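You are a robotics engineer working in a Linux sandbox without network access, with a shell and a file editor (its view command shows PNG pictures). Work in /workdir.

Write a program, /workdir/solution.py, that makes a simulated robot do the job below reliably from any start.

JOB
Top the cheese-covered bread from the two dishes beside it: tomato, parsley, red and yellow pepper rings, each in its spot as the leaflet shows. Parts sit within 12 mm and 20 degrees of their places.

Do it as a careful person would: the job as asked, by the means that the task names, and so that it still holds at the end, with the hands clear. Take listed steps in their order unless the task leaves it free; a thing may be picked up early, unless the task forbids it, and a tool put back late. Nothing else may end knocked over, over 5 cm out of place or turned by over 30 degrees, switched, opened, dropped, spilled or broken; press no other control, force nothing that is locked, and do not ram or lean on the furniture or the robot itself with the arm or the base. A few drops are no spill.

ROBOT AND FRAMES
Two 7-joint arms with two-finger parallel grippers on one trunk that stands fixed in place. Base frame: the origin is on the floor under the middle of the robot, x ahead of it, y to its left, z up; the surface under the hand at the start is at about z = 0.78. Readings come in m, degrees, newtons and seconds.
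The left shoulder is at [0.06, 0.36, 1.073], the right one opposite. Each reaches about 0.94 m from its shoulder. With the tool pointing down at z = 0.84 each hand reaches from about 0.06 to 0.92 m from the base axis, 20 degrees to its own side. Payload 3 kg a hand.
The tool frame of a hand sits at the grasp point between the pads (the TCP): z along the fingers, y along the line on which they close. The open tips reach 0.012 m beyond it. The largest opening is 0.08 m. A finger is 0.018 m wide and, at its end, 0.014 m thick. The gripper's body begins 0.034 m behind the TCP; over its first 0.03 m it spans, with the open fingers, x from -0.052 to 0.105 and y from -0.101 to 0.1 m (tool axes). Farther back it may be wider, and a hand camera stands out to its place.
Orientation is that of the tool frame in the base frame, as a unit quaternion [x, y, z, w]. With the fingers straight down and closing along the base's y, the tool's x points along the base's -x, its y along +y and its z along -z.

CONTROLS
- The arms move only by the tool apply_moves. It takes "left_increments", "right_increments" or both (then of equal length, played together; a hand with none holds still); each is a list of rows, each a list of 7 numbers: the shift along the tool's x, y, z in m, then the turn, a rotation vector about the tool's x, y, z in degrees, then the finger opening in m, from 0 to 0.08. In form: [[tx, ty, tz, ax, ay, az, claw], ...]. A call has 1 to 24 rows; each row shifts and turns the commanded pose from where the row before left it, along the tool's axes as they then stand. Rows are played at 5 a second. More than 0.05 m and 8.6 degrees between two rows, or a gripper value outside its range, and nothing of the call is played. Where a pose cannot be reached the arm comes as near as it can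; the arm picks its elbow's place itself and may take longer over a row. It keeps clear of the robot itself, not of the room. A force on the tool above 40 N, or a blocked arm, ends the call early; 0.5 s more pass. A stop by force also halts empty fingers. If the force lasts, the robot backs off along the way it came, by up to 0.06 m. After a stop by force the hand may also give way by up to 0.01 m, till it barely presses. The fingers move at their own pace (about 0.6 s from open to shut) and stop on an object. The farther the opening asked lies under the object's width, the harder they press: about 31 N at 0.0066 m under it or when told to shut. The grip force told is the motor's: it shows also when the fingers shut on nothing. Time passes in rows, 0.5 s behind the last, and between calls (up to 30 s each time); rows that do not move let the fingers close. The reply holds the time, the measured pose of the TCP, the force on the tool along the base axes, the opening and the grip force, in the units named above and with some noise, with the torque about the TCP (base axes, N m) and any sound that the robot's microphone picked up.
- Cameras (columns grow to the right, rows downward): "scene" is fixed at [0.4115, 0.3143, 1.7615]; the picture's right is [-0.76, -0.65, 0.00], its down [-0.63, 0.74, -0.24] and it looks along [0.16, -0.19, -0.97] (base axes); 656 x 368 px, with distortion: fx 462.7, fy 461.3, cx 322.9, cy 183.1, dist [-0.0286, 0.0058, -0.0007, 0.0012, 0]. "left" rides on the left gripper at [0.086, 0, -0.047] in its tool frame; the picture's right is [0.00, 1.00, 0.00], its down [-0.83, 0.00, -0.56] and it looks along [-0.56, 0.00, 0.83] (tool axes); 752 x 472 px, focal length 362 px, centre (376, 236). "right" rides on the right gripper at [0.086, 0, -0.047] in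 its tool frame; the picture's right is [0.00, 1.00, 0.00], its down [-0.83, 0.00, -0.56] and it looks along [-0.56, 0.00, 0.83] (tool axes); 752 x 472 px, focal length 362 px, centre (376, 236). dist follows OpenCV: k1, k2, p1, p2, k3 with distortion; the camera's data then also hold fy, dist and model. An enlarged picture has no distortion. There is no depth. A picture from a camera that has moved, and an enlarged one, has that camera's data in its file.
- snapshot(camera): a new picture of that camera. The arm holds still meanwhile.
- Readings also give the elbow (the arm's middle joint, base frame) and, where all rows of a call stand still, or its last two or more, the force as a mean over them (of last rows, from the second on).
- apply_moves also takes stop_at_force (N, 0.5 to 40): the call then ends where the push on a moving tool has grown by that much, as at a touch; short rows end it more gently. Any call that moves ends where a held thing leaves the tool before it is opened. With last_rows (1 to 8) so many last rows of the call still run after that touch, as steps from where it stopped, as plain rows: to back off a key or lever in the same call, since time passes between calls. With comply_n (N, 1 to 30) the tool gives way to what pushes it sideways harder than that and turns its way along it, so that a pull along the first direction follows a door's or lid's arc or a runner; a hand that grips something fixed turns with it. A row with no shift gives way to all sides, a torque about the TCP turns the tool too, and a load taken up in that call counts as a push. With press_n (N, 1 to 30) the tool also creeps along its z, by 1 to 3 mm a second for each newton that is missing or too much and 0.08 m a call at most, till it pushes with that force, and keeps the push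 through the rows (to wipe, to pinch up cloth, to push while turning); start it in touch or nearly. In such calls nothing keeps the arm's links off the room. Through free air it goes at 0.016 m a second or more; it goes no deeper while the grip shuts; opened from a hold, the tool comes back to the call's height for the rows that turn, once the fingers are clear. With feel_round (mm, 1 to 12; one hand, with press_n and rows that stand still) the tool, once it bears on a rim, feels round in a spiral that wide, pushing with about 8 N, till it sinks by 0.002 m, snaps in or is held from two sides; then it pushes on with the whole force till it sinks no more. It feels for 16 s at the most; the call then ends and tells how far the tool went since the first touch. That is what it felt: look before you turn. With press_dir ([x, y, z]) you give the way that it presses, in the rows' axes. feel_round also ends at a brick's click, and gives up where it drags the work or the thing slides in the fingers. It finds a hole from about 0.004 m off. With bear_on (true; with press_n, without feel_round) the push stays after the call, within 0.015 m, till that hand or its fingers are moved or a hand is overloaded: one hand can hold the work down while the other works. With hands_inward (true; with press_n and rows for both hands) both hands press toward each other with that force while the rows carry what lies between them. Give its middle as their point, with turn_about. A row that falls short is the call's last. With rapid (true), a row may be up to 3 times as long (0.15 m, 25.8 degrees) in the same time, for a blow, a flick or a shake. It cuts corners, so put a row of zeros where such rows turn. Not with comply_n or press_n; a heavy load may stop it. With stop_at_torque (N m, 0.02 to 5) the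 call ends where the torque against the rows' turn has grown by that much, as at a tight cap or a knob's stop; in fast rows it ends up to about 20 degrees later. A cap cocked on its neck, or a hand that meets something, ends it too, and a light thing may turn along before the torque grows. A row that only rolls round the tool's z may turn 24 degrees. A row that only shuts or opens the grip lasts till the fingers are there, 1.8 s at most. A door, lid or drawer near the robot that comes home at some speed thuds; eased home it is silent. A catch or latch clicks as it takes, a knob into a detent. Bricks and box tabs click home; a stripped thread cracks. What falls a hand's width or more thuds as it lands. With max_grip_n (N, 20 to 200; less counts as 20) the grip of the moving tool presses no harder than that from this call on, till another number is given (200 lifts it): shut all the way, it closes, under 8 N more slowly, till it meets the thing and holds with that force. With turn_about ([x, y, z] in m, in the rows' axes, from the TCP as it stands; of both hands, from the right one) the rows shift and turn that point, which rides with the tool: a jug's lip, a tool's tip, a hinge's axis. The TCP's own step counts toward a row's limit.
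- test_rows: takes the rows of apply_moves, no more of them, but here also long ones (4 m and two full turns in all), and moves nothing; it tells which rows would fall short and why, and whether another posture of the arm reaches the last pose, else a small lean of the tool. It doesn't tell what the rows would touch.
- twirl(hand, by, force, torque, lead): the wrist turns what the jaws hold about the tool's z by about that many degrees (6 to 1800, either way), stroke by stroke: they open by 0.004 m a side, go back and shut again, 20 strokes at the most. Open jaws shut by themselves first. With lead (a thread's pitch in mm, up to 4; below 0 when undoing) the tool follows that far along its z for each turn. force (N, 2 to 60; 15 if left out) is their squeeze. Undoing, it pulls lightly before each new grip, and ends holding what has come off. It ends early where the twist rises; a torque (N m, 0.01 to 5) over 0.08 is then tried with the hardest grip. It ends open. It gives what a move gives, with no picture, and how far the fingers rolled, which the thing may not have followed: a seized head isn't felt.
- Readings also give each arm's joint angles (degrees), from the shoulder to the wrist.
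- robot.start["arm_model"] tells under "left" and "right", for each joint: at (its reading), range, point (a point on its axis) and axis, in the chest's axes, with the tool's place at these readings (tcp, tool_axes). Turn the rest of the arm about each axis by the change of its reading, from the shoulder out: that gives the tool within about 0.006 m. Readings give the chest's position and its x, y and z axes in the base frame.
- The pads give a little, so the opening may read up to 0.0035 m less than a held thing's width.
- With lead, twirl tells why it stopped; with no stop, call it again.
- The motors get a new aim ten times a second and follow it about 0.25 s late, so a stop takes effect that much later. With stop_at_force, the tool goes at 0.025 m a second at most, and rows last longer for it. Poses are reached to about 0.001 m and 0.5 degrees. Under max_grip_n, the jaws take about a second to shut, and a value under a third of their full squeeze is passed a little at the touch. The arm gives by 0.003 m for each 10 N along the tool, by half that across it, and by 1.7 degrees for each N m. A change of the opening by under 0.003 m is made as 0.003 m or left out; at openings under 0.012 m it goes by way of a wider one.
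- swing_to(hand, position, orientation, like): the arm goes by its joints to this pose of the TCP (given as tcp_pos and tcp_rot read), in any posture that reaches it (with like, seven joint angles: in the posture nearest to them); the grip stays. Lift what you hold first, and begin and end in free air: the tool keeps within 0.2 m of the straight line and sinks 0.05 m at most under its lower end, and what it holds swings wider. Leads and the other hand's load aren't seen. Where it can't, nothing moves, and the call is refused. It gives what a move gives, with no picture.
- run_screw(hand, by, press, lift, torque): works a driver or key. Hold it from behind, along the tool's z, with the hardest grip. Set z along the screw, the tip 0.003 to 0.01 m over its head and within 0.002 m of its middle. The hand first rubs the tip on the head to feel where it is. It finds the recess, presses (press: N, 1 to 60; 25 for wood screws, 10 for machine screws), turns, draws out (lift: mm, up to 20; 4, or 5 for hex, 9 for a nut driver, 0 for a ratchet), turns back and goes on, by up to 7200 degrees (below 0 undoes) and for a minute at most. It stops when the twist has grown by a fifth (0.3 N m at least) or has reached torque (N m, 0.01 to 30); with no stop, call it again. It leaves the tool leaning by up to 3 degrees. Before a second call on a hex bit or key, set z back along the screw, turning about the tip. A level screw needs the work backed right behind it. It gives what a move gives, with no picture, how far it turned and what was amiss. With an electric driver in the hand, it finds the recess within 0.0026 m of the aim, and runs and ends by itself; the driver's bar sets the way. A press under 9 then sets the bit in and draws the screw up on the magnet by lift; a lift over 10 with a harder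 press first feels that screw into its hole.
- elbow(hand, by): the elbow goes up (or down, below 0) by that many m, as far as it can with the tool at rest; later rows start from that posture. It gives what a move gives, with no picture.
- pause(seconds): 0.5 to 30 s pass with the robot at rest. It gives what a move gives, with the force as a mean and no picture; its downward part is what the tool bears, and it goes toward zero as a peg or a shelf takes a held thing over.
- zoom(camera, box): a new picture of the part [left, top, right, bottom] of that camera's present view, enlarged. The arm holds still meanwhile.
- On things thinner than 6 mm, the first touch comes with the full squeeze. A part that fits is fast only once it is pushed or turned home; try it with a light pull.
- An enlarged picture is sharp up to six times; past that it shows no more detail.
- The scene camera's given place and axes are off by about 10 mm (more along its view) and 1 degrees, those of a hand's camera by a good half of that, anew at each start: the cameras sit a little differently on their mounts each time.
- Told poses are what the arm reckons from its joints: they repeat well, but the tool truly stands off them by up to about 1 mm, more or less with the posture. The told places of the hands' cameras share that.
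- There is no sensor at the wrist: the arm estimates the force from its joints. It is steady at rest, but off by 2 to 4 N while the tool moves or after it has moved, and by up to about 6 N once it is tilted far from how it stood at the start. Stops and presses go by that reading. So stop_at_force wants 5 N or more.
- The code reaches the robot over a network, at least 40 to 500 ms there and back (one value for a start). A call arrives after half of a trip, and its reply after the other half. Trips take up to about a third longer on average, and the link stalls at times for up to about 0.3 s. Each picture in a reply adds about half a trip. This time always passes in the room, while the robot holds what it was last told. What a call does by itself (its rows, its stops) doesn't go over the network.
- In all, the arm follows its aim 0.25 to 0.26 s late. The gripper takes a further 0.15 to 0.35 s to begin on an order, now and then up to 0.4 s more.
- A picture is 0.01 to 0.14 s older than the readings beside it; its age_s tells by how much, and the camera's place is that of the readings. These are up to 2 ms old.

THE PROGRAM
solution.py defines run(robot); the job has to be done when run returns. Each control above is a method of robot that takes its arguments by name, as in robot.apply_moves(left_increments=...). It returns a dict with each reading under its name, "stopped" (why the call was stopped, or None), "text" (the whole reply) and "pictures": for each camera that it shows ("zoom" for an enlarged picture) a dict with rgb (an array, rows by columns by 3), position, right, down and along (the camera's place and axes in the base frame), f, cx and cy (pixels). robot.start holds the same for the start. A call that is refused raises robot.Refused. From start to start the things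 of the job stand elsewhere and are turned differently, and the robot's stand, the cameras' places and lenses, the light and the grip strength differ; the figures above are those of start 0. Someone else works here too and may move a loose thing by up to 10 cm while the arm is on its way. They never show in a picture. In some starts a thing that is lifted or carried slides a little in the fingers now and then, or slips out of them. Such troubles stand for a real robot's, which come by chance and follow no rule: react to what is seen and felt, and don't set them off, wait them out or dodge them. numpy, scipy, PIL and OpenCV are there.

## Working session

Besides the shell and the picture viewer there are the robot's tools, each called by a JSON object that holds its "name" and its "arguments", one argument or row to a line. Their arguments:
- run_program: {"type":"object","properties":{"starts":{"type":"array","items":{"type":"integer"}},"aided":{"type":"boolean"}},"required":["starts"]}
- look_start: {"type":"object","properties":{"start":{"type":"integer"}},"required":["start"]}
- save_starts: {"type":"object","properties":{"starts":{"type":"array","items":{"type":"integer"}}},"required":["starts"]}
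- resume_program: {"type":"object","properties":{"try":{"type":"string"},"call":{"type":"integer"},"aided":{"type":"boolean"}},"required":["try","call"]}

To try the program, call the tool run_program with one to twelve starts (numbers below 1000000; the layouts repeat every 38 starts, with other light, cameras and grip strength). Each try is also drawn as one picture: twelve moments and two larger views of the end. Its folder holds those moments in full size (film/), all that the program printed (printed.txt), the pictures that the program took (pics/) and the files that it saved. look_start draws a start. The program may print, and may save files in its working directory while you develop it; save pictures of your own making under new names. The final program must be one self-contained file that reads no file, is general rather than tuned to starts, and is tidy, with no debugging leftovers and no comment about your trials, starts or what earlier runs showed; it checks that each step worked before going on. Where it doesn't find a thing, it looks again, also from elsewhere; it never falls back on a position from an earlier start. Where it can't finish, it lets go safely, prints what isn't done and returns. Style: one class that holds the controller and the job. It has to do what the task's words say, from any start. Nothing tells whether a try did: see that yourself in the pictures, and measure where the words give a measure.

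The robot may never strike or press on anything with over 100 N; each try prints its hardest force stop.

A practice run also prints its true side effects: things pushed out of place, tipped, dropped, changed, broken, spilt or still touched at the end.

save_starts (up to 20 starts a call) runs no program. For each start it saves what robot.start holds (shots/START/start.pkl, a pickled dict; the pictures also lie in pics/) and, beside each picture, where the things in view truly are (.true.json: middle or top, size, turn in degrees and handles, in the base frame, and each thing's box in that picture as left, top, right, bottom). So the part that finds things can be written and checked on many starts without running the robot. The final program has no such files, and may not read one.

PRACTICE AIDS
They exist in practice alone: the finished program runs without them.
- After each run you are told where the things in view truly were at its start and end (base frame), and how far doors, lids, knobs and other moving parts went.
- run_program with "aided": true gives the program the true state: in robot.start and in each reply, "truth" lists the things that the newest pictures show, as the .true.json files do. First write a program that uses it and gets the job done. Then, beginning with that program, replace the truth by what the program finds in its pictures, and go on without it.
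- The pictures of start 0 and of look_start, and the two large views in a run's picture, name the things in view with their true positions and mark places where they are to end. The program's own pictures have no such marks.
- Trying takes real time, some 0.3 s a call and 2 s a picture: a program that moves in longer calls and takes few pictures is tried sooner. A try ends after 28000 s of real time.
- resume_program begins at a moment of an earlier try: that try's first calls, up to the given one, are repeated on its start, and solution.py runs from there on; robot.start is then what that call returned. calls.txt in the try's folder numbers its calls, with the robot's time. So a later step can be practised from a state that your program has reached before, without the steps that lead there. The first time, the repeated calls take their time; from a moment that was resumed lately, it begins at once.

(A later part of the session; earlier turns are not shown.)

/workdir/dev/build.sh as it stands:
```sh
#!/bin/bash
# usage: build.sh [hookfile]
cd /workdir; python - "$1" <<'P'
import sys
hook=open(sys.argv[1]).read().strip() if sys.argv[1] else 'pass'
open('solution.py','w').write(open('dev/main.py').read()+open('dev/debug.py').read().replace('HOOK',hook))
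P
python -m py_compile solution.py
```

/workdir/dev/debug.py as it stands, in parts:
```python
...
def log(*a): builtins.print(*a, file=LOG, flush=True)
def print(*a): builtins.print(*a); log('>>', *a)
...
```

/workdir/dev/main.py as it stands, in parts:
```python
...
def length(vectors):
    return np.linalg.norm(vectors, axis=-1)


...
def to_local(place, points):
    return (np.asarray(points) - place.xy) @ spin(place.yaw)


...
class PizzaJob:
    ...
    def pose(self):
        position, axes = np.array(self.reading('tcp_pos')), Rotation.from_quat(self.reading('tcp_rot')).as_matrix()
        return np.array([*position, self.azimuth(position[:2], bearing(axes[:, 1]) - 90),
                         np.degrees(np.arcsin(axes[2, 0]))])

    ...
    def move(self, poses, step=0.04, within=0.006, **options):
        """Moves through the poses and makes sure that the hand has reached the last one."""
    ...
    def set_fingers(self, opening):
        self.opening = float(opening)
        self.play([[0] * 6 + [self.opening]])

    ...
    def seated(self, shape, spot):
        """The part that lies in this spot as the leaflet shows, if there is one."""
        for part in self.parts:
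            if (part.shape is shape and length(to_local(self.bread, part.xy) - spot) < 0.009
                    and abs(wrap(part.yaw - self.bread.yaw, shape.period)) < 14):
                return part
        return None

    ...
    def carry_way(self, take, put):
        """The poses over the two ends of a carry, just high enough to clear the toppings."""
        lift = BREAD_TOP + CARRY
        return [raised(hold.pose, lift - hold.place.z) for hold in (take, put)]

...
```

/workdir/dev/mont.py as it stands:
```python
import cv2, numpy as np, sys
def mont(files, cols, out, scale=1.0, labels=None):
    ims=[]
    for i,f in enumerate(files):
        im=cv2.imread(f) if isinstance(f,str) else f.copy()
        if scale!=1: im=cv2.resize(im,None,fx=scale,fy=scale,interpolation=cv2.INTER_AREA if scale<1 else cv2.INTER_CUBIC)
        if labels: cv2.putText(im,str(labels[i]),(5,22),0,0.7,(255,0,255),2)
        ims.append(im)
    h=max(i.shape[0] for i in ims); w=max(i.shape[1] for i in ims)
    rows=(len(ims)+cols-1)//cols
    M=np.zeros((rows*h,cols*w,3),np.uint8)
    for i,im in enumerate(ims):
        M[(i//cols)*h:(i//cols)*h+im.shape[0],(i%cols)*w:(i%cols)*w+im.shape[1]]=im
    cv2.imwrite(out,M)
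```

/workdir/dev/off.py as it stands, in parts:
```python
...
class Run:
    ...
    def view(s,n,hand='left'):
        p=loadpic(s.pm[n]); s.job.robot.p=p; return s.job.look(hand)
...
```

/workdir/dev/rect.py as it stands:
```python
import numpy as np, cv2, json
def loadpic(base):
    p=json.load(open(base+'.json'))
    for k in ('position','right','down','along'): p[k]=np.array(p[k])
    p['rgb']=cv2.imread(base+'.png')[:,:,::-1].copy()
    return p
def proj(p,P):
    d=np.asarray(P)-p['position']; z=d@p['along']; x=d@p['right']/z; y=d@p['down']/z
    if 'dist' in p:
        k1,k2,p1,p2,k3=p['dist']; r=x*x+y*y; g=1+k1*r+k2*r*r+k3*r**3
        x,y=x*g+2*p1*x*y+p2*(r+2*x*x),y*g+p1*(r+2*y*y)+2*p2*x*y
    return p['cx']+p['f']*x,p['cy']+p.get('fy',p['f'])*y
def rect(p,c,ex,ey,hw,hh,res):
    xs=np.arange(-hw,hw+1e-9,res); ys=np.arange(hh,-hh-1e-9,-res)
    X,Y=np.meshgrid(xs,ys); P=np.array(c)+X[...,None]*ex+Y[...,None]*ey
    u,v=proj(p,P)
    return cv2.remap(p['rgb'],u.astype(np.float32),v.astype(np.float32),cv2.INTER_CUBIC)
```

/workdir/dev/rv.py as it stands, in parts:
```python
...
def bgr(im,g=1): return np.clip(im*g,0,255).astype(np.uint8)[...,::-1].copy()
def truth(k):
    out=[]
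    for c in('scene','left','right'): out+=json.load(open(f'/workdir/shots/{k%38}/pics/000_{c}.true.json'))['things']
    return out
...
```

```bash
cd /workdir; for s in 18 21; do echo == $s; grep -v "green\|dish \[\|board \[\|view\|leafle" runs/024_start$s/log.txt | cut -c1-165 | awk '/^parsley/{f=1} f' | grep -v "  down\|red pe\|yellow\|tomato"; done; grep -B1 "load F" runs/02[234]*/log.txt | grep -B1 "load" | awk '/load/ && !/\[0. 0. 1.\]/{print prev; print} {prev=$0}' | cut -c1-160
```

```text
== 18
parsley tuft (0, 0.0395) call 106 t 148.9
   take 0.0 [ 0.524 -0.129  0.799  6.     0.   ] put 4.8 [ 0.652 -0.03   0.829 44.5    0.   ] shift [-0.  6.] tests 16 | was parsle [ 523.6 -129. ] y186 z0.784 s0.88
     saw 109 parsle [ 523.6 -129. ] y186 z0.784 s0.86 diff [0. 0.] 0
     ask 20.32 gap 20.3 F 0.5
     ask 29.00 gap 29.3 F 0.0
     ask 19.59 gap 20.0 F 1.6
     saw 117 parsle [652.2 -28.4] y224 z0.838 s0.78 diff [0.4 0.8] 0
     load F 2.0 [0. 0. 1.]
     ask 25.00 gap 24.9 F 0.1
     saw 122 parsle [650.8 -29.8] y224 z0.814 s0.80 diff [-0.8  0. ] 0
parsley tuft (0, -0.0395) call 122 t 170.9
   take 0.6 [ 0.392 -0.153  0.799 30.5    0.   ] put 2.6 [ 0.588  0.035  0.829 37.     0.   ] shift [ 0. -6.] tests 17 | was parsle [ 391.8 -153.2] y218 z0.784 s0.87
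     saw 125 parsle [ 390.6 -153.6] y218 z0.784 s0.85 diff [-1.2 -0.4] 0
     ask 21.26 gap 21.2 F 0.5
     ask 29.00 gap 29.0 F 0.1
     ask 20.29 gap 20.6 F 1.5
     ask 29.00 gap 28.7 F 0.0
     ask 18.99 gap 20.3 F 4.1
     saw 135 parsle [590.   35.8] y224 z0.837 s0.77 diff [1.2 1.2] 0
     load F 4.3 [0. 0. 1.]
     ask 25.00 gap 25.2 F 0.0
     saw 140 parsle [586.6  34.4] y224 z0.814 s0.77 diff [-1.2 -0.8] 0
parsley tuft (-0.04, 0) call 140 t 197.0
   take 0.0 [ 0.468 -0.078  0.799  7.     0.   ] put 2.8 [  0.653   0.035   0.829 -45.5     0.   ] shift [-6. -0.] tests 18 | was parsle [468.5 -78.2] y277 z0.784 s0
     saw 143 parsle [468.5 -78.2] y277 z0.784 s0.81 diff [0. 0.] 0
     ask 20.56 gap 22.0 F 5.4
     saw 149 parsle [652.2  36.4] y224 z0.839 s0.81 diff [-0.8  0.8] 0
     load F 4.6 [0. 0. 1.]
     ask 25.00 gap 24.9 F 0.1
     saw 154 parsle [651.7  35.3] y224 z0.814 s0.80 diff [-0.8  0.4] 0
parsley tuft (0.04, 0) call 154 t 216.9
   take 0.7 [   0.448   -0.202    0.799 -149.5      0.   ] put 2.6 [  0.587  -0.03    0.829 -38.      0.   ] shift [6. 0.] tests 19 | was parsle [ 448.2 -201.7] y113
     saw 157 parsle [ 448.6 -202.1] y113 z0.784 s0.81 diff [ 0.4 -0.4] 0
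     ask 21.26 gap 22.0 F 3.2
     saw 163 parsle [587.2 -30.2] y224 z0.839 s0.81 diff [ 1.2 -1.2] 0
     load F 3.0 [0. 0. 1.]
     ask 25.00 gap 24.9 F 0.1
     saw 168 parsle [586.9 -27.5] y224 z0.814 s0.79 diff [0. 2.] 0
survey call 168 t 239.8 left
     bread [619.    3.4] y225 z0.796 s0.45 [0. 0.] 0
     parsle [586.7  34.2] y226 z0.814 s0.83 [  1.1 -44.6] 1
     parsle [588.  -28.2] y211 z0.814 s0.83 [44.2  0.4] -14
     parsle [651.7  34.6] y222 z0.814 s0.84 [-45.2   1.1] -3
     parsle [651.3 -28.7] y224 z0.814 s0.82 [-0.1 45.6] -1
parsley tuft (0.04, 0) call 180 t 253.9
   take 5.3 [  0.588  -0.028   0.829 -51.5     0.   ] put 3.3 [  0.586  -0.029   0.829 -37.5     0.   ] shift [ 6. -0.] tests 23 | was parsle [588.  -28.2] y211 z0.8
     saw 183 parsle [587.2 -27.8] y211 z0.814 s0.79 diff [-0.8  0.4] 0
     ask 21.26 gap 22.0 F 3.5
     saw 189 parsle [586.4 -28.3] y225 z0.838 s0.80 diff [-0.4  0.8] 0
     load F 3.8 [0. 0. 1.]
     ask 25.00 gap 25.2 F 0.0
     saw 194 parsle [587.3 -28.3] y225 z0.814 s0.80 diff [0.8 0.8] 0
survey call 194 t 276.3 left
     bread [619.7   3.4] y224 z0.796 s0.44 [0. 0.] 0
     parsle [587.   34.3] y226 z0.814 s0.82 [  2.4 -44.9] 2
     parsle [652.2  34.7] y223 z0.814 s0.82 [-45.1  -0.3] 0
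     parsle [588.4 -29.4] y226 z0.814 s0.82 [45.3  2.2] 2
     parsle [651.7 -29. ] y224 z0.814 s0.81 [-0.9 45.5] 0
end call 201 t 291.2 tests 25
== 21
parsley tuft (0, 0.0395) call 106 t 146.4
   take 0.5 [ 0.37  -0.218  0.799 21.5    0.   ] put 2.9 [ 0.616 -0.066  0.829 37.     0.   ] shift [-0.  6.] tests 16 | was parsle [ 370.4 -218.1] y209 z0.784 s0.85
     saw 109 parsle [ 369.2 -218.5] y209 z0.784 s0.87 diff [-1.2 -0.4] 0
     ask 20.85 gap 21.1 F 0.3
     ask 29.00 gap 28.9 F 0.0
     ask 20.19 gap 20.7 F 1.7
     saw 117 parsle [616.6 -66.4] y224 z0.839 s0.79 diff [ 0.  -0.4] 0
     load F 1.1 [0. 0. 1.]
     ask 25.00 gap 25.4 F 0.0
     saw 122 parsle [615.9 -66.2] y224 z0.814 s0.83 diff [-0.4 -0.4] 0
parsley tuft (0, -0.0395) call 122 t 170.2
   take 0.0 [ 0.505 -0.215  0.799  3.5    0.   ] put 4.9 [ 0.553 -0.001  0.829 52.     0.   ] shift [ 0. -6.] tests 17 | was parsle [ 504.6 -215. ] y176 z0.784 s0.86
     saw 125 parsle [ 503.8 -215. ] y176 z0.784 s0.85 diff [-0.8  0. ] 0
     ask 20.59 gap 20.7 F 0.9
     ask 29.00 gap 28.9 F 0.1
     ask 20.19 gap 20.3 F 1.5
     ask 29.00 gap 29.3 F 0.1
     ask 18.59 gap 19.9 F 4.1
     saw 135 parsle [551.6   0.7] y224 z0.838 s0.81 diff [0.8 0.8] 0
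     load F 4.0 [0. 0. 1.]
     ask 25.00 gap 25.0 F 0.0
     saw 140 parsle [552.5  -1.6] y224 z0.814 s0.78 diff [ 0.  -0.8] 0
parsley tuft (-0.04, 0) call 140 t 194.6
   take 0.0 [ 0.458 -0.156  0.799 -3.     0.   ] put 4.1 [  0.617  -0.001   0.829 -45.5     0.   ] shift [-6. -0.] tests 18 | was parsle [ 457.7 -156.2] y267 z0.784 
     saw 143 parsle [ 456.9 -156.2] y267 z0.784 s0.80 diff [-0.8  0. ] 0
     ask 21.19 gap 22.2 F 3.8
     saw 149 parsle [617.6  -1.8] y224 z0.839 s0.83 diff [ 0.4 -1.2] 0
     load F 3.1 [0. 0. 1.]
     ask 25.00 gap 25.0 F 0.0
     saw 154 parsle [617.6  -1.5] y224 z0.814 s0.79 diff [ 0.4 -0.4] 0
parsley tuft (0.04, 0) call 154 t 214.7
   take 0.8 [   0.419   -0.275    0.799 -158.5      0.   ] put 2.4 [  0.552  -0.066   0.829 -38.      0.   ] shift [6. 0.] tests 19 | was parsle [ 418.6 -275.1] y104
     saw 157 parsle [ 418.6 -275.5] y104 z0.784 s0.81 diff [ 0.  -0.4] 0
     ask 20.52 gap 21.5 F 4.4
     saw 163 parsle [550.8 -65.5] y224 z0.839 s0.82 diff [ 0.  -0.4] 0
     load F 4.2 [0. 0. 1.]
     ask 25.00 gap 24.6 F 0.2
     saw 168 parsle [551.6 -65.9] y224 z0.814 s0.78 diff [ 0.  -0.4] 0
survey call 168 t 238.0 left
     bread [584.4 -32.6] y224 z0.796 s0.47 [0. 0.] 0
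     parsle [552.9  -1.2] y227 z0.814 s0.84 [  0.5 -44.4] 2
     parsle [552.8 -66.3] y208 z0.814 s0.82 [46.2  1.8] -16
     parsle [618.3  -2.2] y224 z0.814 s0.84 [-45.5   2.1] 0
     parsle [616.8 -65.7] y218 z0.814 s0.83 [ 0.1 46.4] -6
parsley tuft (0.04, 0) call 180 t 252.4
   take 3.4 [  0.553  -0.066   0.829 -54.5     0.   ] put 2.7 [  0.552  -0.065   0.829 -38.      0.   ] shift [6. 0.] tests 23 | was parsle [552.8 -66.3] y208 z0.814
     saw 183 parsle [552.  -65.5] y208 z0.814 s0.78 diff [-0.8  0.8] 0
     ask 21.12 gap 21.8 F 3.1
     saw 189 parsle [550.3 -63.1] y224 z0.838 s0.78 diff [-1.6  1.6] 0
     load F 3.4 [0. 0. 1.]
     ask 25.00 gap 25.0 F 0.1
     saw 194 parsle [551.6 -64.4] y224 z0.814 s0.79 diff [0.  0.4] 0
survey call 194 t 273.6 left
     bread [584.4 -32.6] y224 z0.796 s0.47 [0. 0.] 0
     parsle [553.1  -1.4] y227 z0.814 s0.83 [  0.8 -44.2] 3
     parsle [618.5  -2.2] y224 z0.814 s0.82 [-45.7   1.8] 0
     parsle [552.9 -65.3] y226 z0.814 s0.83 [45.4  1.7] 2
     parsle [617.  -65.9] y219 z0.814 s0.82 [-0.4 46.6] -5
end call 201 t 288.0 tests 25
runs/023_start10/log.txt-     saw 87 yellow [ 616.8 -180.8] y100 z0.837 s0.66 diff [-4.   4.4] -6
runs/023_start10/log.txt:     load F 1.8 [-0.8 -1.2  4.4]
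runs/023_start14/log.txt-     saw 262 parsle [549.3  64.6] y225 z0.838 s0.67 diff [-4.  -4.4] 0
runs/023_start14/log.txt:     load F 3.7 [-0.3  0.3  4.5]
runs/024_start20/log.txt-     saw 165 parsle [552.2 -63. ] y225 z0.838 s0.75 diff [-2.   2.8] 0
runs/024_start20/log.txt:     load F 4.1 [-0.3 -0.3  2.9]
runs/024_start21/log.txt-     saw 87 yellow [580.3 -76.7] y104 z0.838 s0.80 diff [-3.2  3.6] 0
runs/024_start21/log.txt:     load F 1.3 [-0.3 -0.3  3.6]
runs/024_start22/log.txt-     saw 86 yellow [ 544.1 -112.2] y88 z0.837 s0.70 diff [-2.8  3.6] -16
runs/024_start22/log.txt:     load F 1.2 [-0.6 -0.7  3.5]
```

```bash
cd /workdir; cat > dev/td.py <<'E'
from off import *
ims=[];lab=[]
for run,n,h in (('023_start10',87,'left'),('024_start21',87,'left'),('024_start22',86,'left'),('024_start22',100,'left'),('023_start14',262,'right'),('023_start14',276,'right'),('024_start20',165,'left'),('024_start20',149,'left')):
    R=Run('runs/'+run); n=min([s['n'] for s in R.saws if s['kind']=='carry'],key=lambda m:abs(m-n))
    ims.append(bgr(R.view(n,h).rgb)[290:,230:520]); lab.append(run[4:]+' %d'%n)
mont(ims,4,'dev/a.png',1.2,lab)
E
python dev/td.py; for a in "023_start10 87" "024_start21 87" "024_start22 86" "024_start20 165"; do set -- $a; grep -B6 -A4 "saw $2 " runs/$1/log.txt | cut -c1-150; echo; done
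```

```text
     saw 78 red pe [ 573.4 -138.4] y108 z0.814 s0.78 diff [0.4 0. ] 2
yellow pepper ring (0.033, 0.033) call 78 t 117.4
   take 2.4 [  0.785   0.053   0.798 -94.5     0.   ] put 1.1 [  0.62   -0.185   0.828 -37.      0.   ] shift [-0. -0.] tests 14 | was yellow [785.2  
     saw 81 yellow [785.6  54.1] y48 z0.784 s0.84 diff [0.4 0.8] 0
     down [ 0.2 -0.5  0.3] [0.4, -0.1, 1.0]
     ask 30.72 gap 30.9 F 2.0
     saw 87 yellow [ 616.8 -180.8] y100 z0.837 s0.66 diff [-4.   4.4] -6
     load F 1.8 [-0.8 -1.2  4.4]
     down [-0.1 -0.2  0.7] [0.2, 0.3, 1.5]
     ask 35.00 gap 35.0 F 0.1
     saw 92 yellow [ 618.9 -184.3] y104 z0.814 s0.85 diff [-1.2  0.4] -2

yellow pepper ring (0.033, 0.033) call 77 t 105.7
   take 0.1 [  0.715   0.173   0.798 -78.5     0.   ] put 0.0 [  0.584  -0.08    0.828 -38.      0.   ] shift [-0.  0.] tests 14 | was yellow [715.5 1
     saw 80 yellow [715.5 173.9] y68 z0.784 s0.84 diff [0.  0.8] 4
     down [-0.5  0.5 -0.3] [0.4, -0.1, 2.4]
     ask 30.92 gap 31.2 F 1.7
      STOP 85 stopped in row 4 (left hand): the held thing left the tool; the commanded pose is now the measured one
     saw 87 yellow [580.3 -76.7] y104 z0.838 s0.80 diff [-3.2  3.6] 0
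     load F 1.3 [-0.3 -0.3  3.6]
     down [0.8 0.3 0.1] [0.2, -0.9, 0.2]
     ask 35.00 gap 35.1 F 0.1
     saw 92 yellow [582.4 -78. ] y100 z0.814 s0.84 diff [-1.6  2. ] -4

     saw 77 red pe [500.1 -69. ] y108 z0.814 s0.84 diff [-1.6 -0.8] 4
yellow pepper ring (0.033, 0.033) call 77 t 102.9
   take 0.0 [  0.733   0.135   0.798 -78.5     0.   ] put 0.0 [  0.548  -0.116   0.828 -38.5     0.   ] shift [ 0. -0.] tests 14 | was yellow [732.7 1
     saw 80 yellow [731.9 135. ] y64 z0.784 s0.86 diff [-0.8 -0.4] 0
     down [ 0.5 -0.1  0.2] [0.0, 0.7, -1.9]
     ask 31.19 gap 31.4 F 1.2
     saw 86 yellow [ 544.1 -112.2] y88 z0.837 s0.70 diff [-2.8  3.6] -16
     load F 1.2 [-0.6 -0.7  3.5]
     down [ 0.2 -0.  -0.3] [-0.8, 2.8, -2.2]
     ask 35.00 gap 35.4 F 0.1
     saw 91 yellow [ 546.4 -114.9] y104 z0.814 s0.83 diff [-1.2  0.8] 0

     saw 156 parsle [617.2   1. ] y225 z0.814 s0.79 diff [-0.4  0.8] 0
parsley tuft (0.04, 0) call 156 t 217.9
   take 0.8 [   0.41    -0.259    0.799 -160.       0.   ] put 2.4 [  0.553  -0.065   0.829 -45.      0.   ] shift [ 6. -0.] tests 19 | was parsle [ 4
     saw 159 parsle [ 409.9 -259.6] y110 z0.784 s0.81 diff [ 0.  -0.8] 0
     down [-0.   0.1  0.9] [0.8, 2.0, 0.4]
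     ask 20.49 gap 22.1 F 4.1
     saw 165 parsle [552.2 -63. ] y225 z0.838 s0.75 diff [-2.   2.8] 0
     load F 4.1 [-0.3 -0.3  2.9]
     down [-0.3  0.1  0.2] [2.8, 0.8, -1.2]
     ask 25.00 gap 25.0 F 0.1
     saw 170 parsle [550.2 -63.2] y225 z0.814 s0.78 diff [-2.4  1.6] 0
```

View /workdir/dev/a.png

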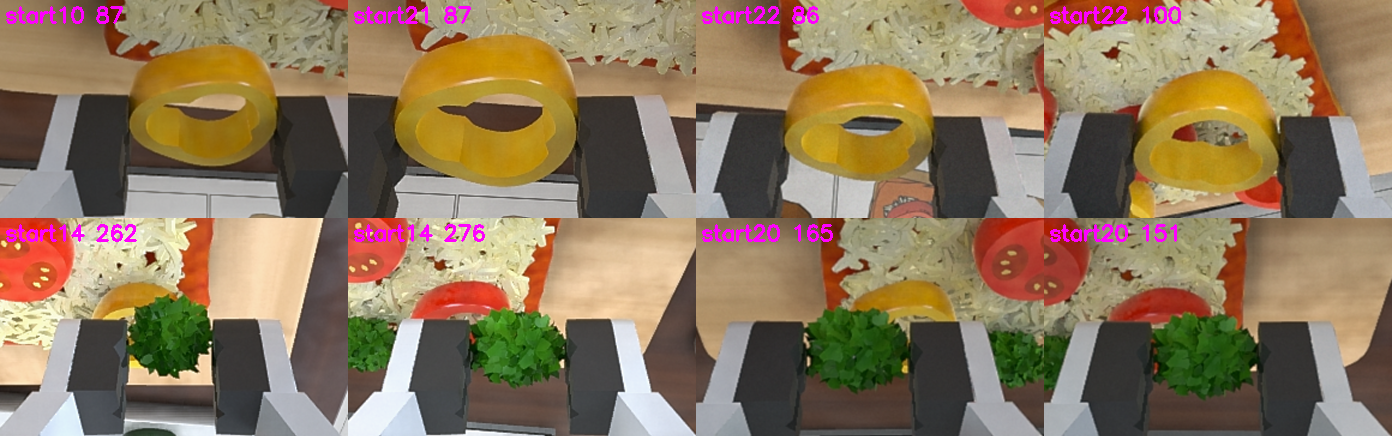

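```bash
cd /workdir; cat > dev/te.py <<'E'
from off import *
from rv import truth
for run in sorted(glob.glob('runs/02[234]_*')):
    k=int(run.split('start')[1]); R=Run(run); th=R.surveys[0]['things']; out=[]
    for t in truth(k):
        if any(w in t['name'] for w in('ring','tuft','tomato slice','covered','dish')):
            d=min(length(p.xy-t['centre'][:2]) for p in th)
            if d>.004: out.append((t['name'],round(d*1000)))
    if out: print(run,set(out))
E
python dev/te.py
python - <<'E'
s=open('/workdir/dev/main.py').read()
s=s.replace("shape.period)) < 14):","shape.period)) < 12):")
open('/workdir/dev/main.py','w').write(s)
E
cat > dev/hook_drop.py <<'E'
    count = 0
    def deliver(s, take, put):
        s.count += 1
        rng = np.random.default_rng(int(s.robot.start['left_tcp_pos'][0] * 1e4 + s.bread.xy[1] * 1e3) + s.count)
        if s.count in (1, 4, 8, 11):
            a, b = s.carry_way(take, put); u = rng.uniform(0.15, 0.98)
            s.move([a], step=0.015); s.move([a + u * (b - a)], step=0.025)
            log('   DROP at', s.pose(), to_local(s.bread, s.pose()[:2]))
            o = s.opening; s.set_fingers(o + 0.008); s.set_fingers(o)
        super().deliver(take, put)
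E
dev/build.sh dev/hook_drop.py
```

```text
runs/024_start14 {('square pepper dish', 7)}
```

{"name": "run_program", "arguments": {
  "starts": [0,2,5,9,16,24]
}}

```text
start 0: the program ran to its end; ended at 621 s after 431 calls; force stops 0; side effects: none; picture: runs/025_start0/film.png
truly, at the start (base frame, m): red pepper ring middle [0.736, 0.318, 0.788], turned -104.0 degrees; red pepper ring middle [0.785, 0.249, 0.788], turned 142.0 degrees; yellow pepper ring middle [0.77, 0.2, 0.788], turned 98.0 degrees; yellow pepper ring middle [0.719, 0.272, 0.788], turned -33.0 degrees; curly parsley tuft middle [0.395, -0.031, 0.791], turned -85.0 degrees; curly parsley tuft middle [0.316, -0.104, 0.791], turned -143.0 degrees; curly parsley tuft middle [0.449, -0.084, 0.791], turned -175.0 degrees; curly parsley tuft middle [0.371, -0.155, 0.791], turned 111.0 degrees; cherry tomato slice middle [0.409, -0.117, 0.788], turned -156.0 degrees; pizza leaflet middle [0.674, -0.186, 0.913], turned -134.0 degrees; cheese-covered bread middle [0.549, 0.073, 0.805], turned -135.0 degrees; small pizza board middle [0.549, 0.073, 0.788], turned -135.0 degrees; green pepper ring middle [0.703, 0.22, 0.788], turned -155.0 degrees; square pepper dish middle [0.754, 0.258, 0.785], turned -108.0 degrees; square garnish dish middle [0.383, -0.094, 0.785], turned -136.0 degrees; green pepper ring middle [0.804, 0.296, 0.788], turned 154.0 degrees
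truly, at the end (base frame, m): red pepper ring middle [0.595, 0.072, 0.818], turned -135.0 degrees; red pepper ring middle [0.503, 0.076, 0.818], turned 105.0 degrees; yellow pepper ring middle [0.549, 0.121, 0.818], turned 103.0 degrees; yellow pepper ring middle [0.55, 0.027, 0.818], turned -17.0 degrees; curly parsley tuft middle [0.428, 0.01, 0.787], turned -136.0 degrees; curly parsley tuft middle [0.517, 0.108, 0.821], turned -135.0 degrees; curly parsley tuft middle [0.581, 0.042, 0.821], turned -132.0 degrees; curly parsley tuft middle [0.578, 0.103, 0.821], turned -137.0 degrees; cherry tomato slice middle [0.547, 0.069, 0.818], turned -133.0 degrees
Looking again: the tomato slice has slipped out
Looking again: the red pepper ring has slipped out
Looking again: the parsley tuft has slipped out
Looking again: the parsley tuft has slipped out
Looking again: stopped in row 2 (left hand): the force on the tool changed by as much as was asked; the commanded pose now lies on the row's line, as far along as the tool got
Looking again: stopped in row 2 (left hand): the force on the tool changed by as much as was asked; the commanded pose now lies on the row's line, as far along as the tool got
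Looking again: stopped in row 3 (left hand): the force on the tool changed by as much as was asked; the commanded pose now lies on the row's line, as far along as the tool got
Looking again: no parsley tuft can be brought to its spot
Looking again: stopped in row 3 (right hand): the force on the tool changed by as much as was asked; the commanded pose now lies on the row's line, as far along as the tool got
Looking again: no parsley tuft can be brought to its spot
Looking again: stopped in row 3 (left hand): the force on the tool changed by as much as was asked; the commanded pose now lies on the row's line, as far along as the tool got
Not done: the parsley tuft at (0.04, 0)

start 2: the program ran to its end; ended at 953 s after 512 calls; force stops 0; side effects: none; picture: runs/025_start2/film.png
truly, at the start (base frame, m): red pepper ring middle [0.794, 0.11, 0.788], turned -131.0 degrees; red pepper ring middle [0.807, 0.027, 0.788], turned 115.0 degrees; yellow pepper ring middle [0.771, -0.011, 0.788], turned 71.0 degrees; yellow pepper ring middle [0.757, 0.077, 0.788], turned -60.0 degrees; curly parsley tuft middle [0.433, -0.217, 0.791], turned -90.0 degrees; curly parsley tuft middle [0.348, -0.283, 0.791], turned -148.0 degrees; curly parsley tuft middle [0.482, -0.273, 0.791], turned -180.0 degrees; curly parsley tuft middle [0.399, -0.338, 0.791], turned 106.0 degrees; cherry tomato slice middle [0.439, -0.303, 0.788], turned -161.0 degrees; pizza leaflet middle [0.692, -0.345, 0.913], turned -136.0 degrees; square garnish dish middle [0.415, -0.278, 0.785], turned -141.0 degrees; cheese-covered bread middle [0.585, -0.104, 0.805], turned -135.0 degrees; small pizza board middle [0.585, -0.104, 0.788], turned -135.0 degrees
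truly, at the end (base frame, m): red pepper ring middle [0.629, -0.105, 0.818], turned -136.0 degrees; red pepper ring middle [0.537, -0.103, 0.818], turned -133.0 degrees; yellow pepper ring middle [0.584, -0.055, 0.818], turned 103.0 degrees; yellow pepper ring middle [0.584, -0.149, 0.818], turned -16.0 degrees; curly parsley tuft middle [0.609, -0.072, 0.82], turned -135.0 degrees; curly parsley tuft middle [0.554, -0.071, 0.82], turned -135.0 degrees; curly parsley tuft middle [0.616, -0.135, 0.82], turned -134.0 degrees; curly parsley tuft middle [0.555, -0.131, 0.82], turned -135.0 degrees; cherry tomato slice middle [0.581, -0.101, 0.817], turned -133.0 degrees
Looking again: the tomato slice has slipped out
Looking again: the red pepper ring has slipped out
Looking again: the parsley tuft has slipped out
Looking again: the parsley tuft has slipped out
Looking again: no tomato slice can be brought to its spot
Looking again: no tomato slice can be brought to its spot
Looking again: no tomato slice can be brought to its spot
Looking again: no tomato slice can be brought to its spot
Looking again: no tomato slice can be brought to its spot
The bread is topped as the leaflet shows.

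start 5: the program ran to its end; ended at 1437 s after 728 calls; force stops 0; side effects: pz parsley3 on the floor; picture: runs/025_start5/film.png
truly, at the start (base frame, m): red pepper ring middle [0.833, 0.336, 0.788], turned -139.0 degrees; red pepper ring middle [0.836, 0.252, 0.788], turned 108.0 degrees; yellow pepper ring middle [0.795, 0.219, 0.788], turned 64.0 degrees; yellow pepper ring middle [0.793, 0.308, 0.788], turned -67.0 degrees; curly parsley tuft middle [0.442, -0.02, 0.791], turned -81.0 degrees; curly parsley tuft middle [0.368, -0.099, 0.791], turned -139.0 degrees; curly parsley tuft middle [0.499, -0.069, 0.791], turned -171.0 degrees; curly parsley tuft middle [0.426, -0.145, 0.791], turned 115.0 degrees; cherry tomato slice middle [0.461, -0.105, 0.788], turned -153.0 degrees; pizza leaflet middle [0.707, -0.174, 0.913], turned -135.0 degrees; green pepper ring middle [0.751, 0.274, 0.788], turned 171.0 degrees; cheese-covered bread middle [0.62, 0.073, 0.805], turned -135.0 degrees; small pizza board middle [0.62, 0.073, 0.788], turned -135.0 degrees; square garnish dish middle [0.434, -0.084, 0.785], turned -132.0 degrees; square pepper dish middle [0.815, 0.277, 0.785], turned -142.0 degrees; green pepper ring middle [0.878, 0.281, 0.788], turned 120.0 degrees
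truly, at the end (base frame, m): red pepper ring middle [0.667, 0.071, 0.818], turned -134.0 degrees; red pepper ring middle [0.574, 0.074, 0.818], turned 105.0 degrees; yellow pepper ring middle [0.619, 0.026, 0.818], turned 104.0 degrees; yellow pepper ring middle [0.621, 0.119, 0.818], turned -132.0 degrees; curly parsley tuft middle [0.595, 0.103, 0.821], turned -135.0 degrees; curly parsley tuft middle [0.649, 0.045, 0.821], turned -136.0 degrees; curly parsley tuft middle [0.649, 0.101, 0.821], turned -139.0 degrees; cherry tomato slice middle [0.498, -0.035, 0.793], turned 130.0 degrees
Looking again: the tomato slice has slipped out
Looking again: stopped in row 6 (left hand): the force on the tool changed by as much as was asked; the commanded pose now lies on the row's line, as far along as the tool got
Looking again: stopped in row 6 (left hand): the force on the tool changed by as much as was asked; the commanded pose now lies on the row's line, as far along as the tool got
Looking again: stopped in row 5 (right hand): the force on the tool changed by as much as was asked; the commanded pose now lies on the row's line, as far along as the tool got
Looking again: stopped in row 6 (right hand): the force on the tool changed by as much as was asked; the commanded pose now lies on the row's line, as far along as the tool got
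Looking again: stopped in row 6 (right hand): the force on the tool changed by as much as was asked; the commanded pose now lies on the row's line, as far along as the tool got
Looking again: stopped in row 6 (left hand): the force on the tool changed by as much as was asked; the commanded pose now lies on the row's line, as far along as the tool got
Looking again: the yellow pepper ring has slipped out
Looking again: the parsley tuft has slipped out
Looking again: stopped in row 6 (left hand): the force on the tool changed by as much as was asked; the commanded pose now lies on the row's line, as far along as the tool got
Looking again: stopped in row 6 (left hand): the force on the tool changed by as much as was asked; the commanded pose now lies on the row's line, as far along as the tool got
Looking again: no parsley tuft can be brought to its spot
Looking again: no parsley tuft can be brought to its spot
Looking again: no parsley tuft can be brought to its spot
Looking again: no parsley tuft can be brought to its spot
Looking again: no parsley tuft can be brought to its spot
Looking again: no parsley tuft can be brought to its spot
Looking again: no parsley tuft can be brought to its spot
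Not done: the tomato slice at (0, 0)
Not done: the parsley tuft at (0.04, 0)

start 9: the program ran to its end; ended at 672 s after 444 calls; force stops 0; side effects: none; picture: runs/025_start9/film.png
truly, at the start (base frame, m): red pepper ring middle [0.367, 0.615, 0.788], turned -75.0 degrees; red pepper ring middle [0.443, 0.58, 0.788], turned 172.0 degrees; yellow pepper ring middle [0.455, 0.529, 0.788], turned 128.0 degrees; yellow pepper ring middle [0.375, 0.566, 0.788], turned -3.0 degrees; curly parsley tuft middle [0.364, 0.119, 0.791], turned -41.0 degrees; curly parsley tuft middle [0.357, 0.012, 0.791], turned -99.0 degrees; curly parsley tuft middle [0.439, 0.119, 0.791], turned -131.0 degrees; curly parsley tuft middle [0.432, 0.013, 0.791], turned 155.0 degrees; cherry tomato slice middle [0.433, 0.066, 0.788], turned -113.0 degrees; green pepper ring middle [0.387, 0.513, 0.788], turned -125.0 degrees; square pepper dish middle [0.412, 0.572, 0.785], turned -78.0 degrees; pizza leaflet middle [0.621, 0.195, 0.913], turned -92.0 degrees; square garnish dish middle [0.399, 0.065, 0.785], turned -92.0 degrees; green pepper ring middle [0.436, 0.63, 0.788], turned -176.0 degrees; cheese-covered bread middle [0.387, 0.29, 0.805], turned -90.0 degrees; bread slice middle [0.676, 0.524, 0.813]
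truly, at the end (base frame, m): red pepper ring middle [0.42, 0.322, 0.818], turned -91.0 degrees; red pepper ring middle [0.354, 0.257, 0.818], turned 149.0 degrees; yellow pepper ring middle [0.42, 0.258, 0.818], turned 151.0 degrees; curly parsley tuft middle [0.431, 0.293, 0.821], turned -90.0 degrees; curly parsley tuft middle [0.389, 0.321, 0.821], turned -93.0 degrees; curly parsley tuft middle [0.432, 0.013, 0.791], turned 155.0 degrees; cherry tomato slice middle [0.388, 0.29, 0.818], turned -92.0 degrees; square pepper dish middle [0.412, 0.572, 0.785], turned -78.0 degrees
Looking again: the tomato slice has slipped out
Looking again: the red pepper ring has slipped out
Looking again: the parsley tuft has slipped out
Looking again: the parsley tuft has slipped out
Looking again: no parsley tuft can be brought to its spot
Looking again: no parsley tuft can be brought to its spot
Looking again: no parsley tuft can be brought to its spot
Looking again: no parsley tuft can be brought to its spot
Looking again: no parsley tuft can be brought to its spot
Looking again: no parsley tuft can be brought to its spot
Looking again: no parsley tuft can be brought to its spot
Looking again: no parsley tuft can be brought to its spot
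Looking again: no parsley tuft can be brought to its spot
Looking again: no parsley tuft can be brought to its spot
Looking again: no parsley tuft can be brought to its spot
Looking again: no parsley tuft can be brought to its spot
Looking again: no parsley tuft can be brought to its spot
Not done: the parsley tuft at (-0.04, 0)
Not done: the parsley tuft at (0.04, 0)

start 16: the program ran to its end; ended at 875 s after 462 calls; force stops 0; side effects: none; picture: runs/025_start16/film.png
truly, at the start (base frame, m): red pepper ring middle [0.756, 0.277, 0.788], turned -111.0 degrees; red pepper ring middle [0.797, 0.203, 0.788], turned 135.0 degrees; yellow pepper ring middle [0.776, 0.156, 0.788], turned 91.0 degrees; yellow pepper ring middle [0.734, 0.233, 0.788], turned -40.0 degrees; curly parsley tuft middle [0.421, -0.049, 0.791], turned -82.0 degrees; curly parsley tuft middle [0.346, -0.126, 0.791], turned -140.0 degrees; curly parsley tuft middle [0.478, -0.098, 0.791], turned -172.0 degrees; curly parsley tuft middle [0.404, -0.173, 0.791], turned 114.0 degrees; cherry tomato slice middle [0.44, -0.134, 0.788], turned -153.0 degrees; pizza leaflet middle [0.655, -0.229, 0.913], turned -134.0 degrees; square garnish dish middle [0.412, -0.112, 0.785], turned -133.0 degrees; green pepper ring middle [0.712, 0.183, 0.788], turned -162.0 degrees; cheese-covered bread middle [0.585, 0.038, 0.805], turned -135.0 degrees; small pizza board middle [0.585, 0.038, 0.788], turned -135.0 degrees; square pepper dish middle [0.767, 0.216, 0.785], turned -114.0 degrees; green pepper ring middle [0.821, 0.248, 0.788], turned 147.0 degrees
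truly, at the end (base frame, m): red pepper ring middle [0.631, 0.037, 0.818], turned -134.0 degrees; red pepper ring middle [0.538, 0.04, 0.818], turned 103.0 degrees; yellow pepper ring middle [0.584, 0.087, 0.818], turned 106.0 degrees; yellow pepper ring middle [0.585, -0.007, 0.818], turned -15.0 degrees; curly parsley tuft middle [0.618, 0.072, 0.821], turned -126.0 degrees; curly parsley tuft middle [0.552, 0.007, 0.821], turned -127.0 degrees; curly parsley tuft middle [0.616, 0.004, 0.821], turned -133.0 degrees; curly parsley tuft middle [0.552, 0.071, 0.821], turned -135.0 degrees; cherry tomato slice middle [0.585, 0.039, 0.818], turned -136.0 degrees
Looking again: the tomato slice has slipped out
Looking again: the red pepper ring has slipped out
Looking again: stopped in row 5 (left hand): the force on the tool changed by as much as was asked; the commanded pose now lies on the row's line, as far along as the tool got
Looking again: the red pepper ring is not where it was
Looking again: stopped in row 6 (right hand): the force on the tool changed by as much as was asked; the commanded pose now lies on the row's line, as far along as the tool got
Looking again: the hand did not get where it was sent
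Looking again: the red pepper ring does not lie well
Looking again: the yellow pepper ring has slipped out
Looking again: the parsley tuft has slipped out
The bread is topped as the leaflet shows.

start 24: the program ran to its end; ended at 1487 s after 833 calls; force stops 0; side effects: none; picture: runs/025_start24/film.png
truly, at the start (base frame, m): red pepper ring middle [0.399, 0.598, 0.788], turned -87.0 degrees; red pepper ring middle [0.466, 0.548, 0.788], turned 160.0 degrees; yellow pepper ring middle [0.467, 0.496, 0.788], turned 115.0 degrees; yellow pepper ring middle [0.396, 0.549, 0.788], turned -16.0 degrees; curly parsley tuft middle [0.385, 0.112, 0.791], turned -41.0 degrees; curly parsley tuft middle [0.378, 0.005, 0.791], turned -100.0 degrees; curly parsley tuft middle [0.46, 0.111, 0.791], turned -131.0 degrees; curly parsley tuft middle [0.452, 0.006, 0.791], turned 154.0 degrees; cherry tomato slice middle [0.454, 0.059, 0.788], turned -113.0 degrees; green pepper ring middle [0.396, 0.494, 0.788], turned -137.0 degrees; cheese-covered bread middle [0.437, 0.29, 0.805], turned -90.0 degrees; small pizza board middle [0.437, 0.29, 0.788], turned -90.0 degrees; square pepper dish middle [0.434, 0.547, 0.785], turned -90.0 degrees; green pepper ring middle [0.47, 0.598, 0.788], turned 172.0 degrees; square garnish dish middle [0.419, 0.058, 0.785], turned -93.0 degrees; pizza leaflet middle [0.701, 0.172, 0.913], turned -87.0 degrees
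truly, at the end (base frame, m): red pepper ring middle [0.47, 0.32, 0.818], turned -91.0 degrees; red pepper ring middle [0.448, 0.497, 0.795], turned 158.0 degrees; yellow pepper ring middle [0.467, 0.496, 0.788], turned 115.0 degrees; yellow pepper ring middle [0.47, 0.258, 0.818], turned 30.0 degrees; curly parsley tuft middle [0.431, 0.302, 0.83], turned -85.0 degrees; curly parsley tuft middle [0.481, 0.288, 0.821], turned -93.0 degrees; curly parsley tuft middle [0.397, 0.29, 0.821], turned -89.0 degrees; curly parsley tuft middle [0.452, 0.006, 0.791], turned 154.0 degrees; cherry tomato slice middle [0.437, 0.291, 0.818], turned -93.0 degrees
Looking again: the tomato slice has slipped out
Looking again: the red pepper ring has slipped out
Looking again: no red pepper ring can be brought to its spot
Looking again: no red pepper ring can be brought to its spot
Looking again: no red pepper ring can be brought to its spot
Looking again: there is no way to look at the table
Looking again: no red pepper ring can be brought to its spot
Looking again: no red pepper ring can be brought to its spot
Looking again: no red pepper ring can be brought to its spot
Looking again: no yellow pepper ring can be brought to its spot
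Looking again: no yellow pepper ring can be brought to its spot
Looking again: no yellow pepper ring can be brought to its spot
Looking again: no yellow pepper ring can be brought to its spot
Looking again: no yellow pepper ring can be brought to its spot
Looking again: there is no way to look at the table
Looking again: no yellow pepper ring can be brought to its spot
Looking again: no yellow pepper ring can be brought to its spot
Looking again: the parsley tuft has slipped out
Looking again: no tomato slice can be brought to its spot
Looking again: no tomato slice can be brought to its spot
Looking again: there is no way to look at the table
Looking again: no tomato slice can be brought to its spot
Looking again: no tomato slice can be brought to its spot
Looking again: no tomato slice can be brought to its spot
Not done: the tomato slice at (0, 0)
Not done: the red pepper ring at (0.033, -0.033)
Not done: the yellow pepper ring at (-0.033, -0.033)
Not done: the parsley tuft at (-0.04, 0)
Not done: the parsley tuft at (0.04, 0)
```

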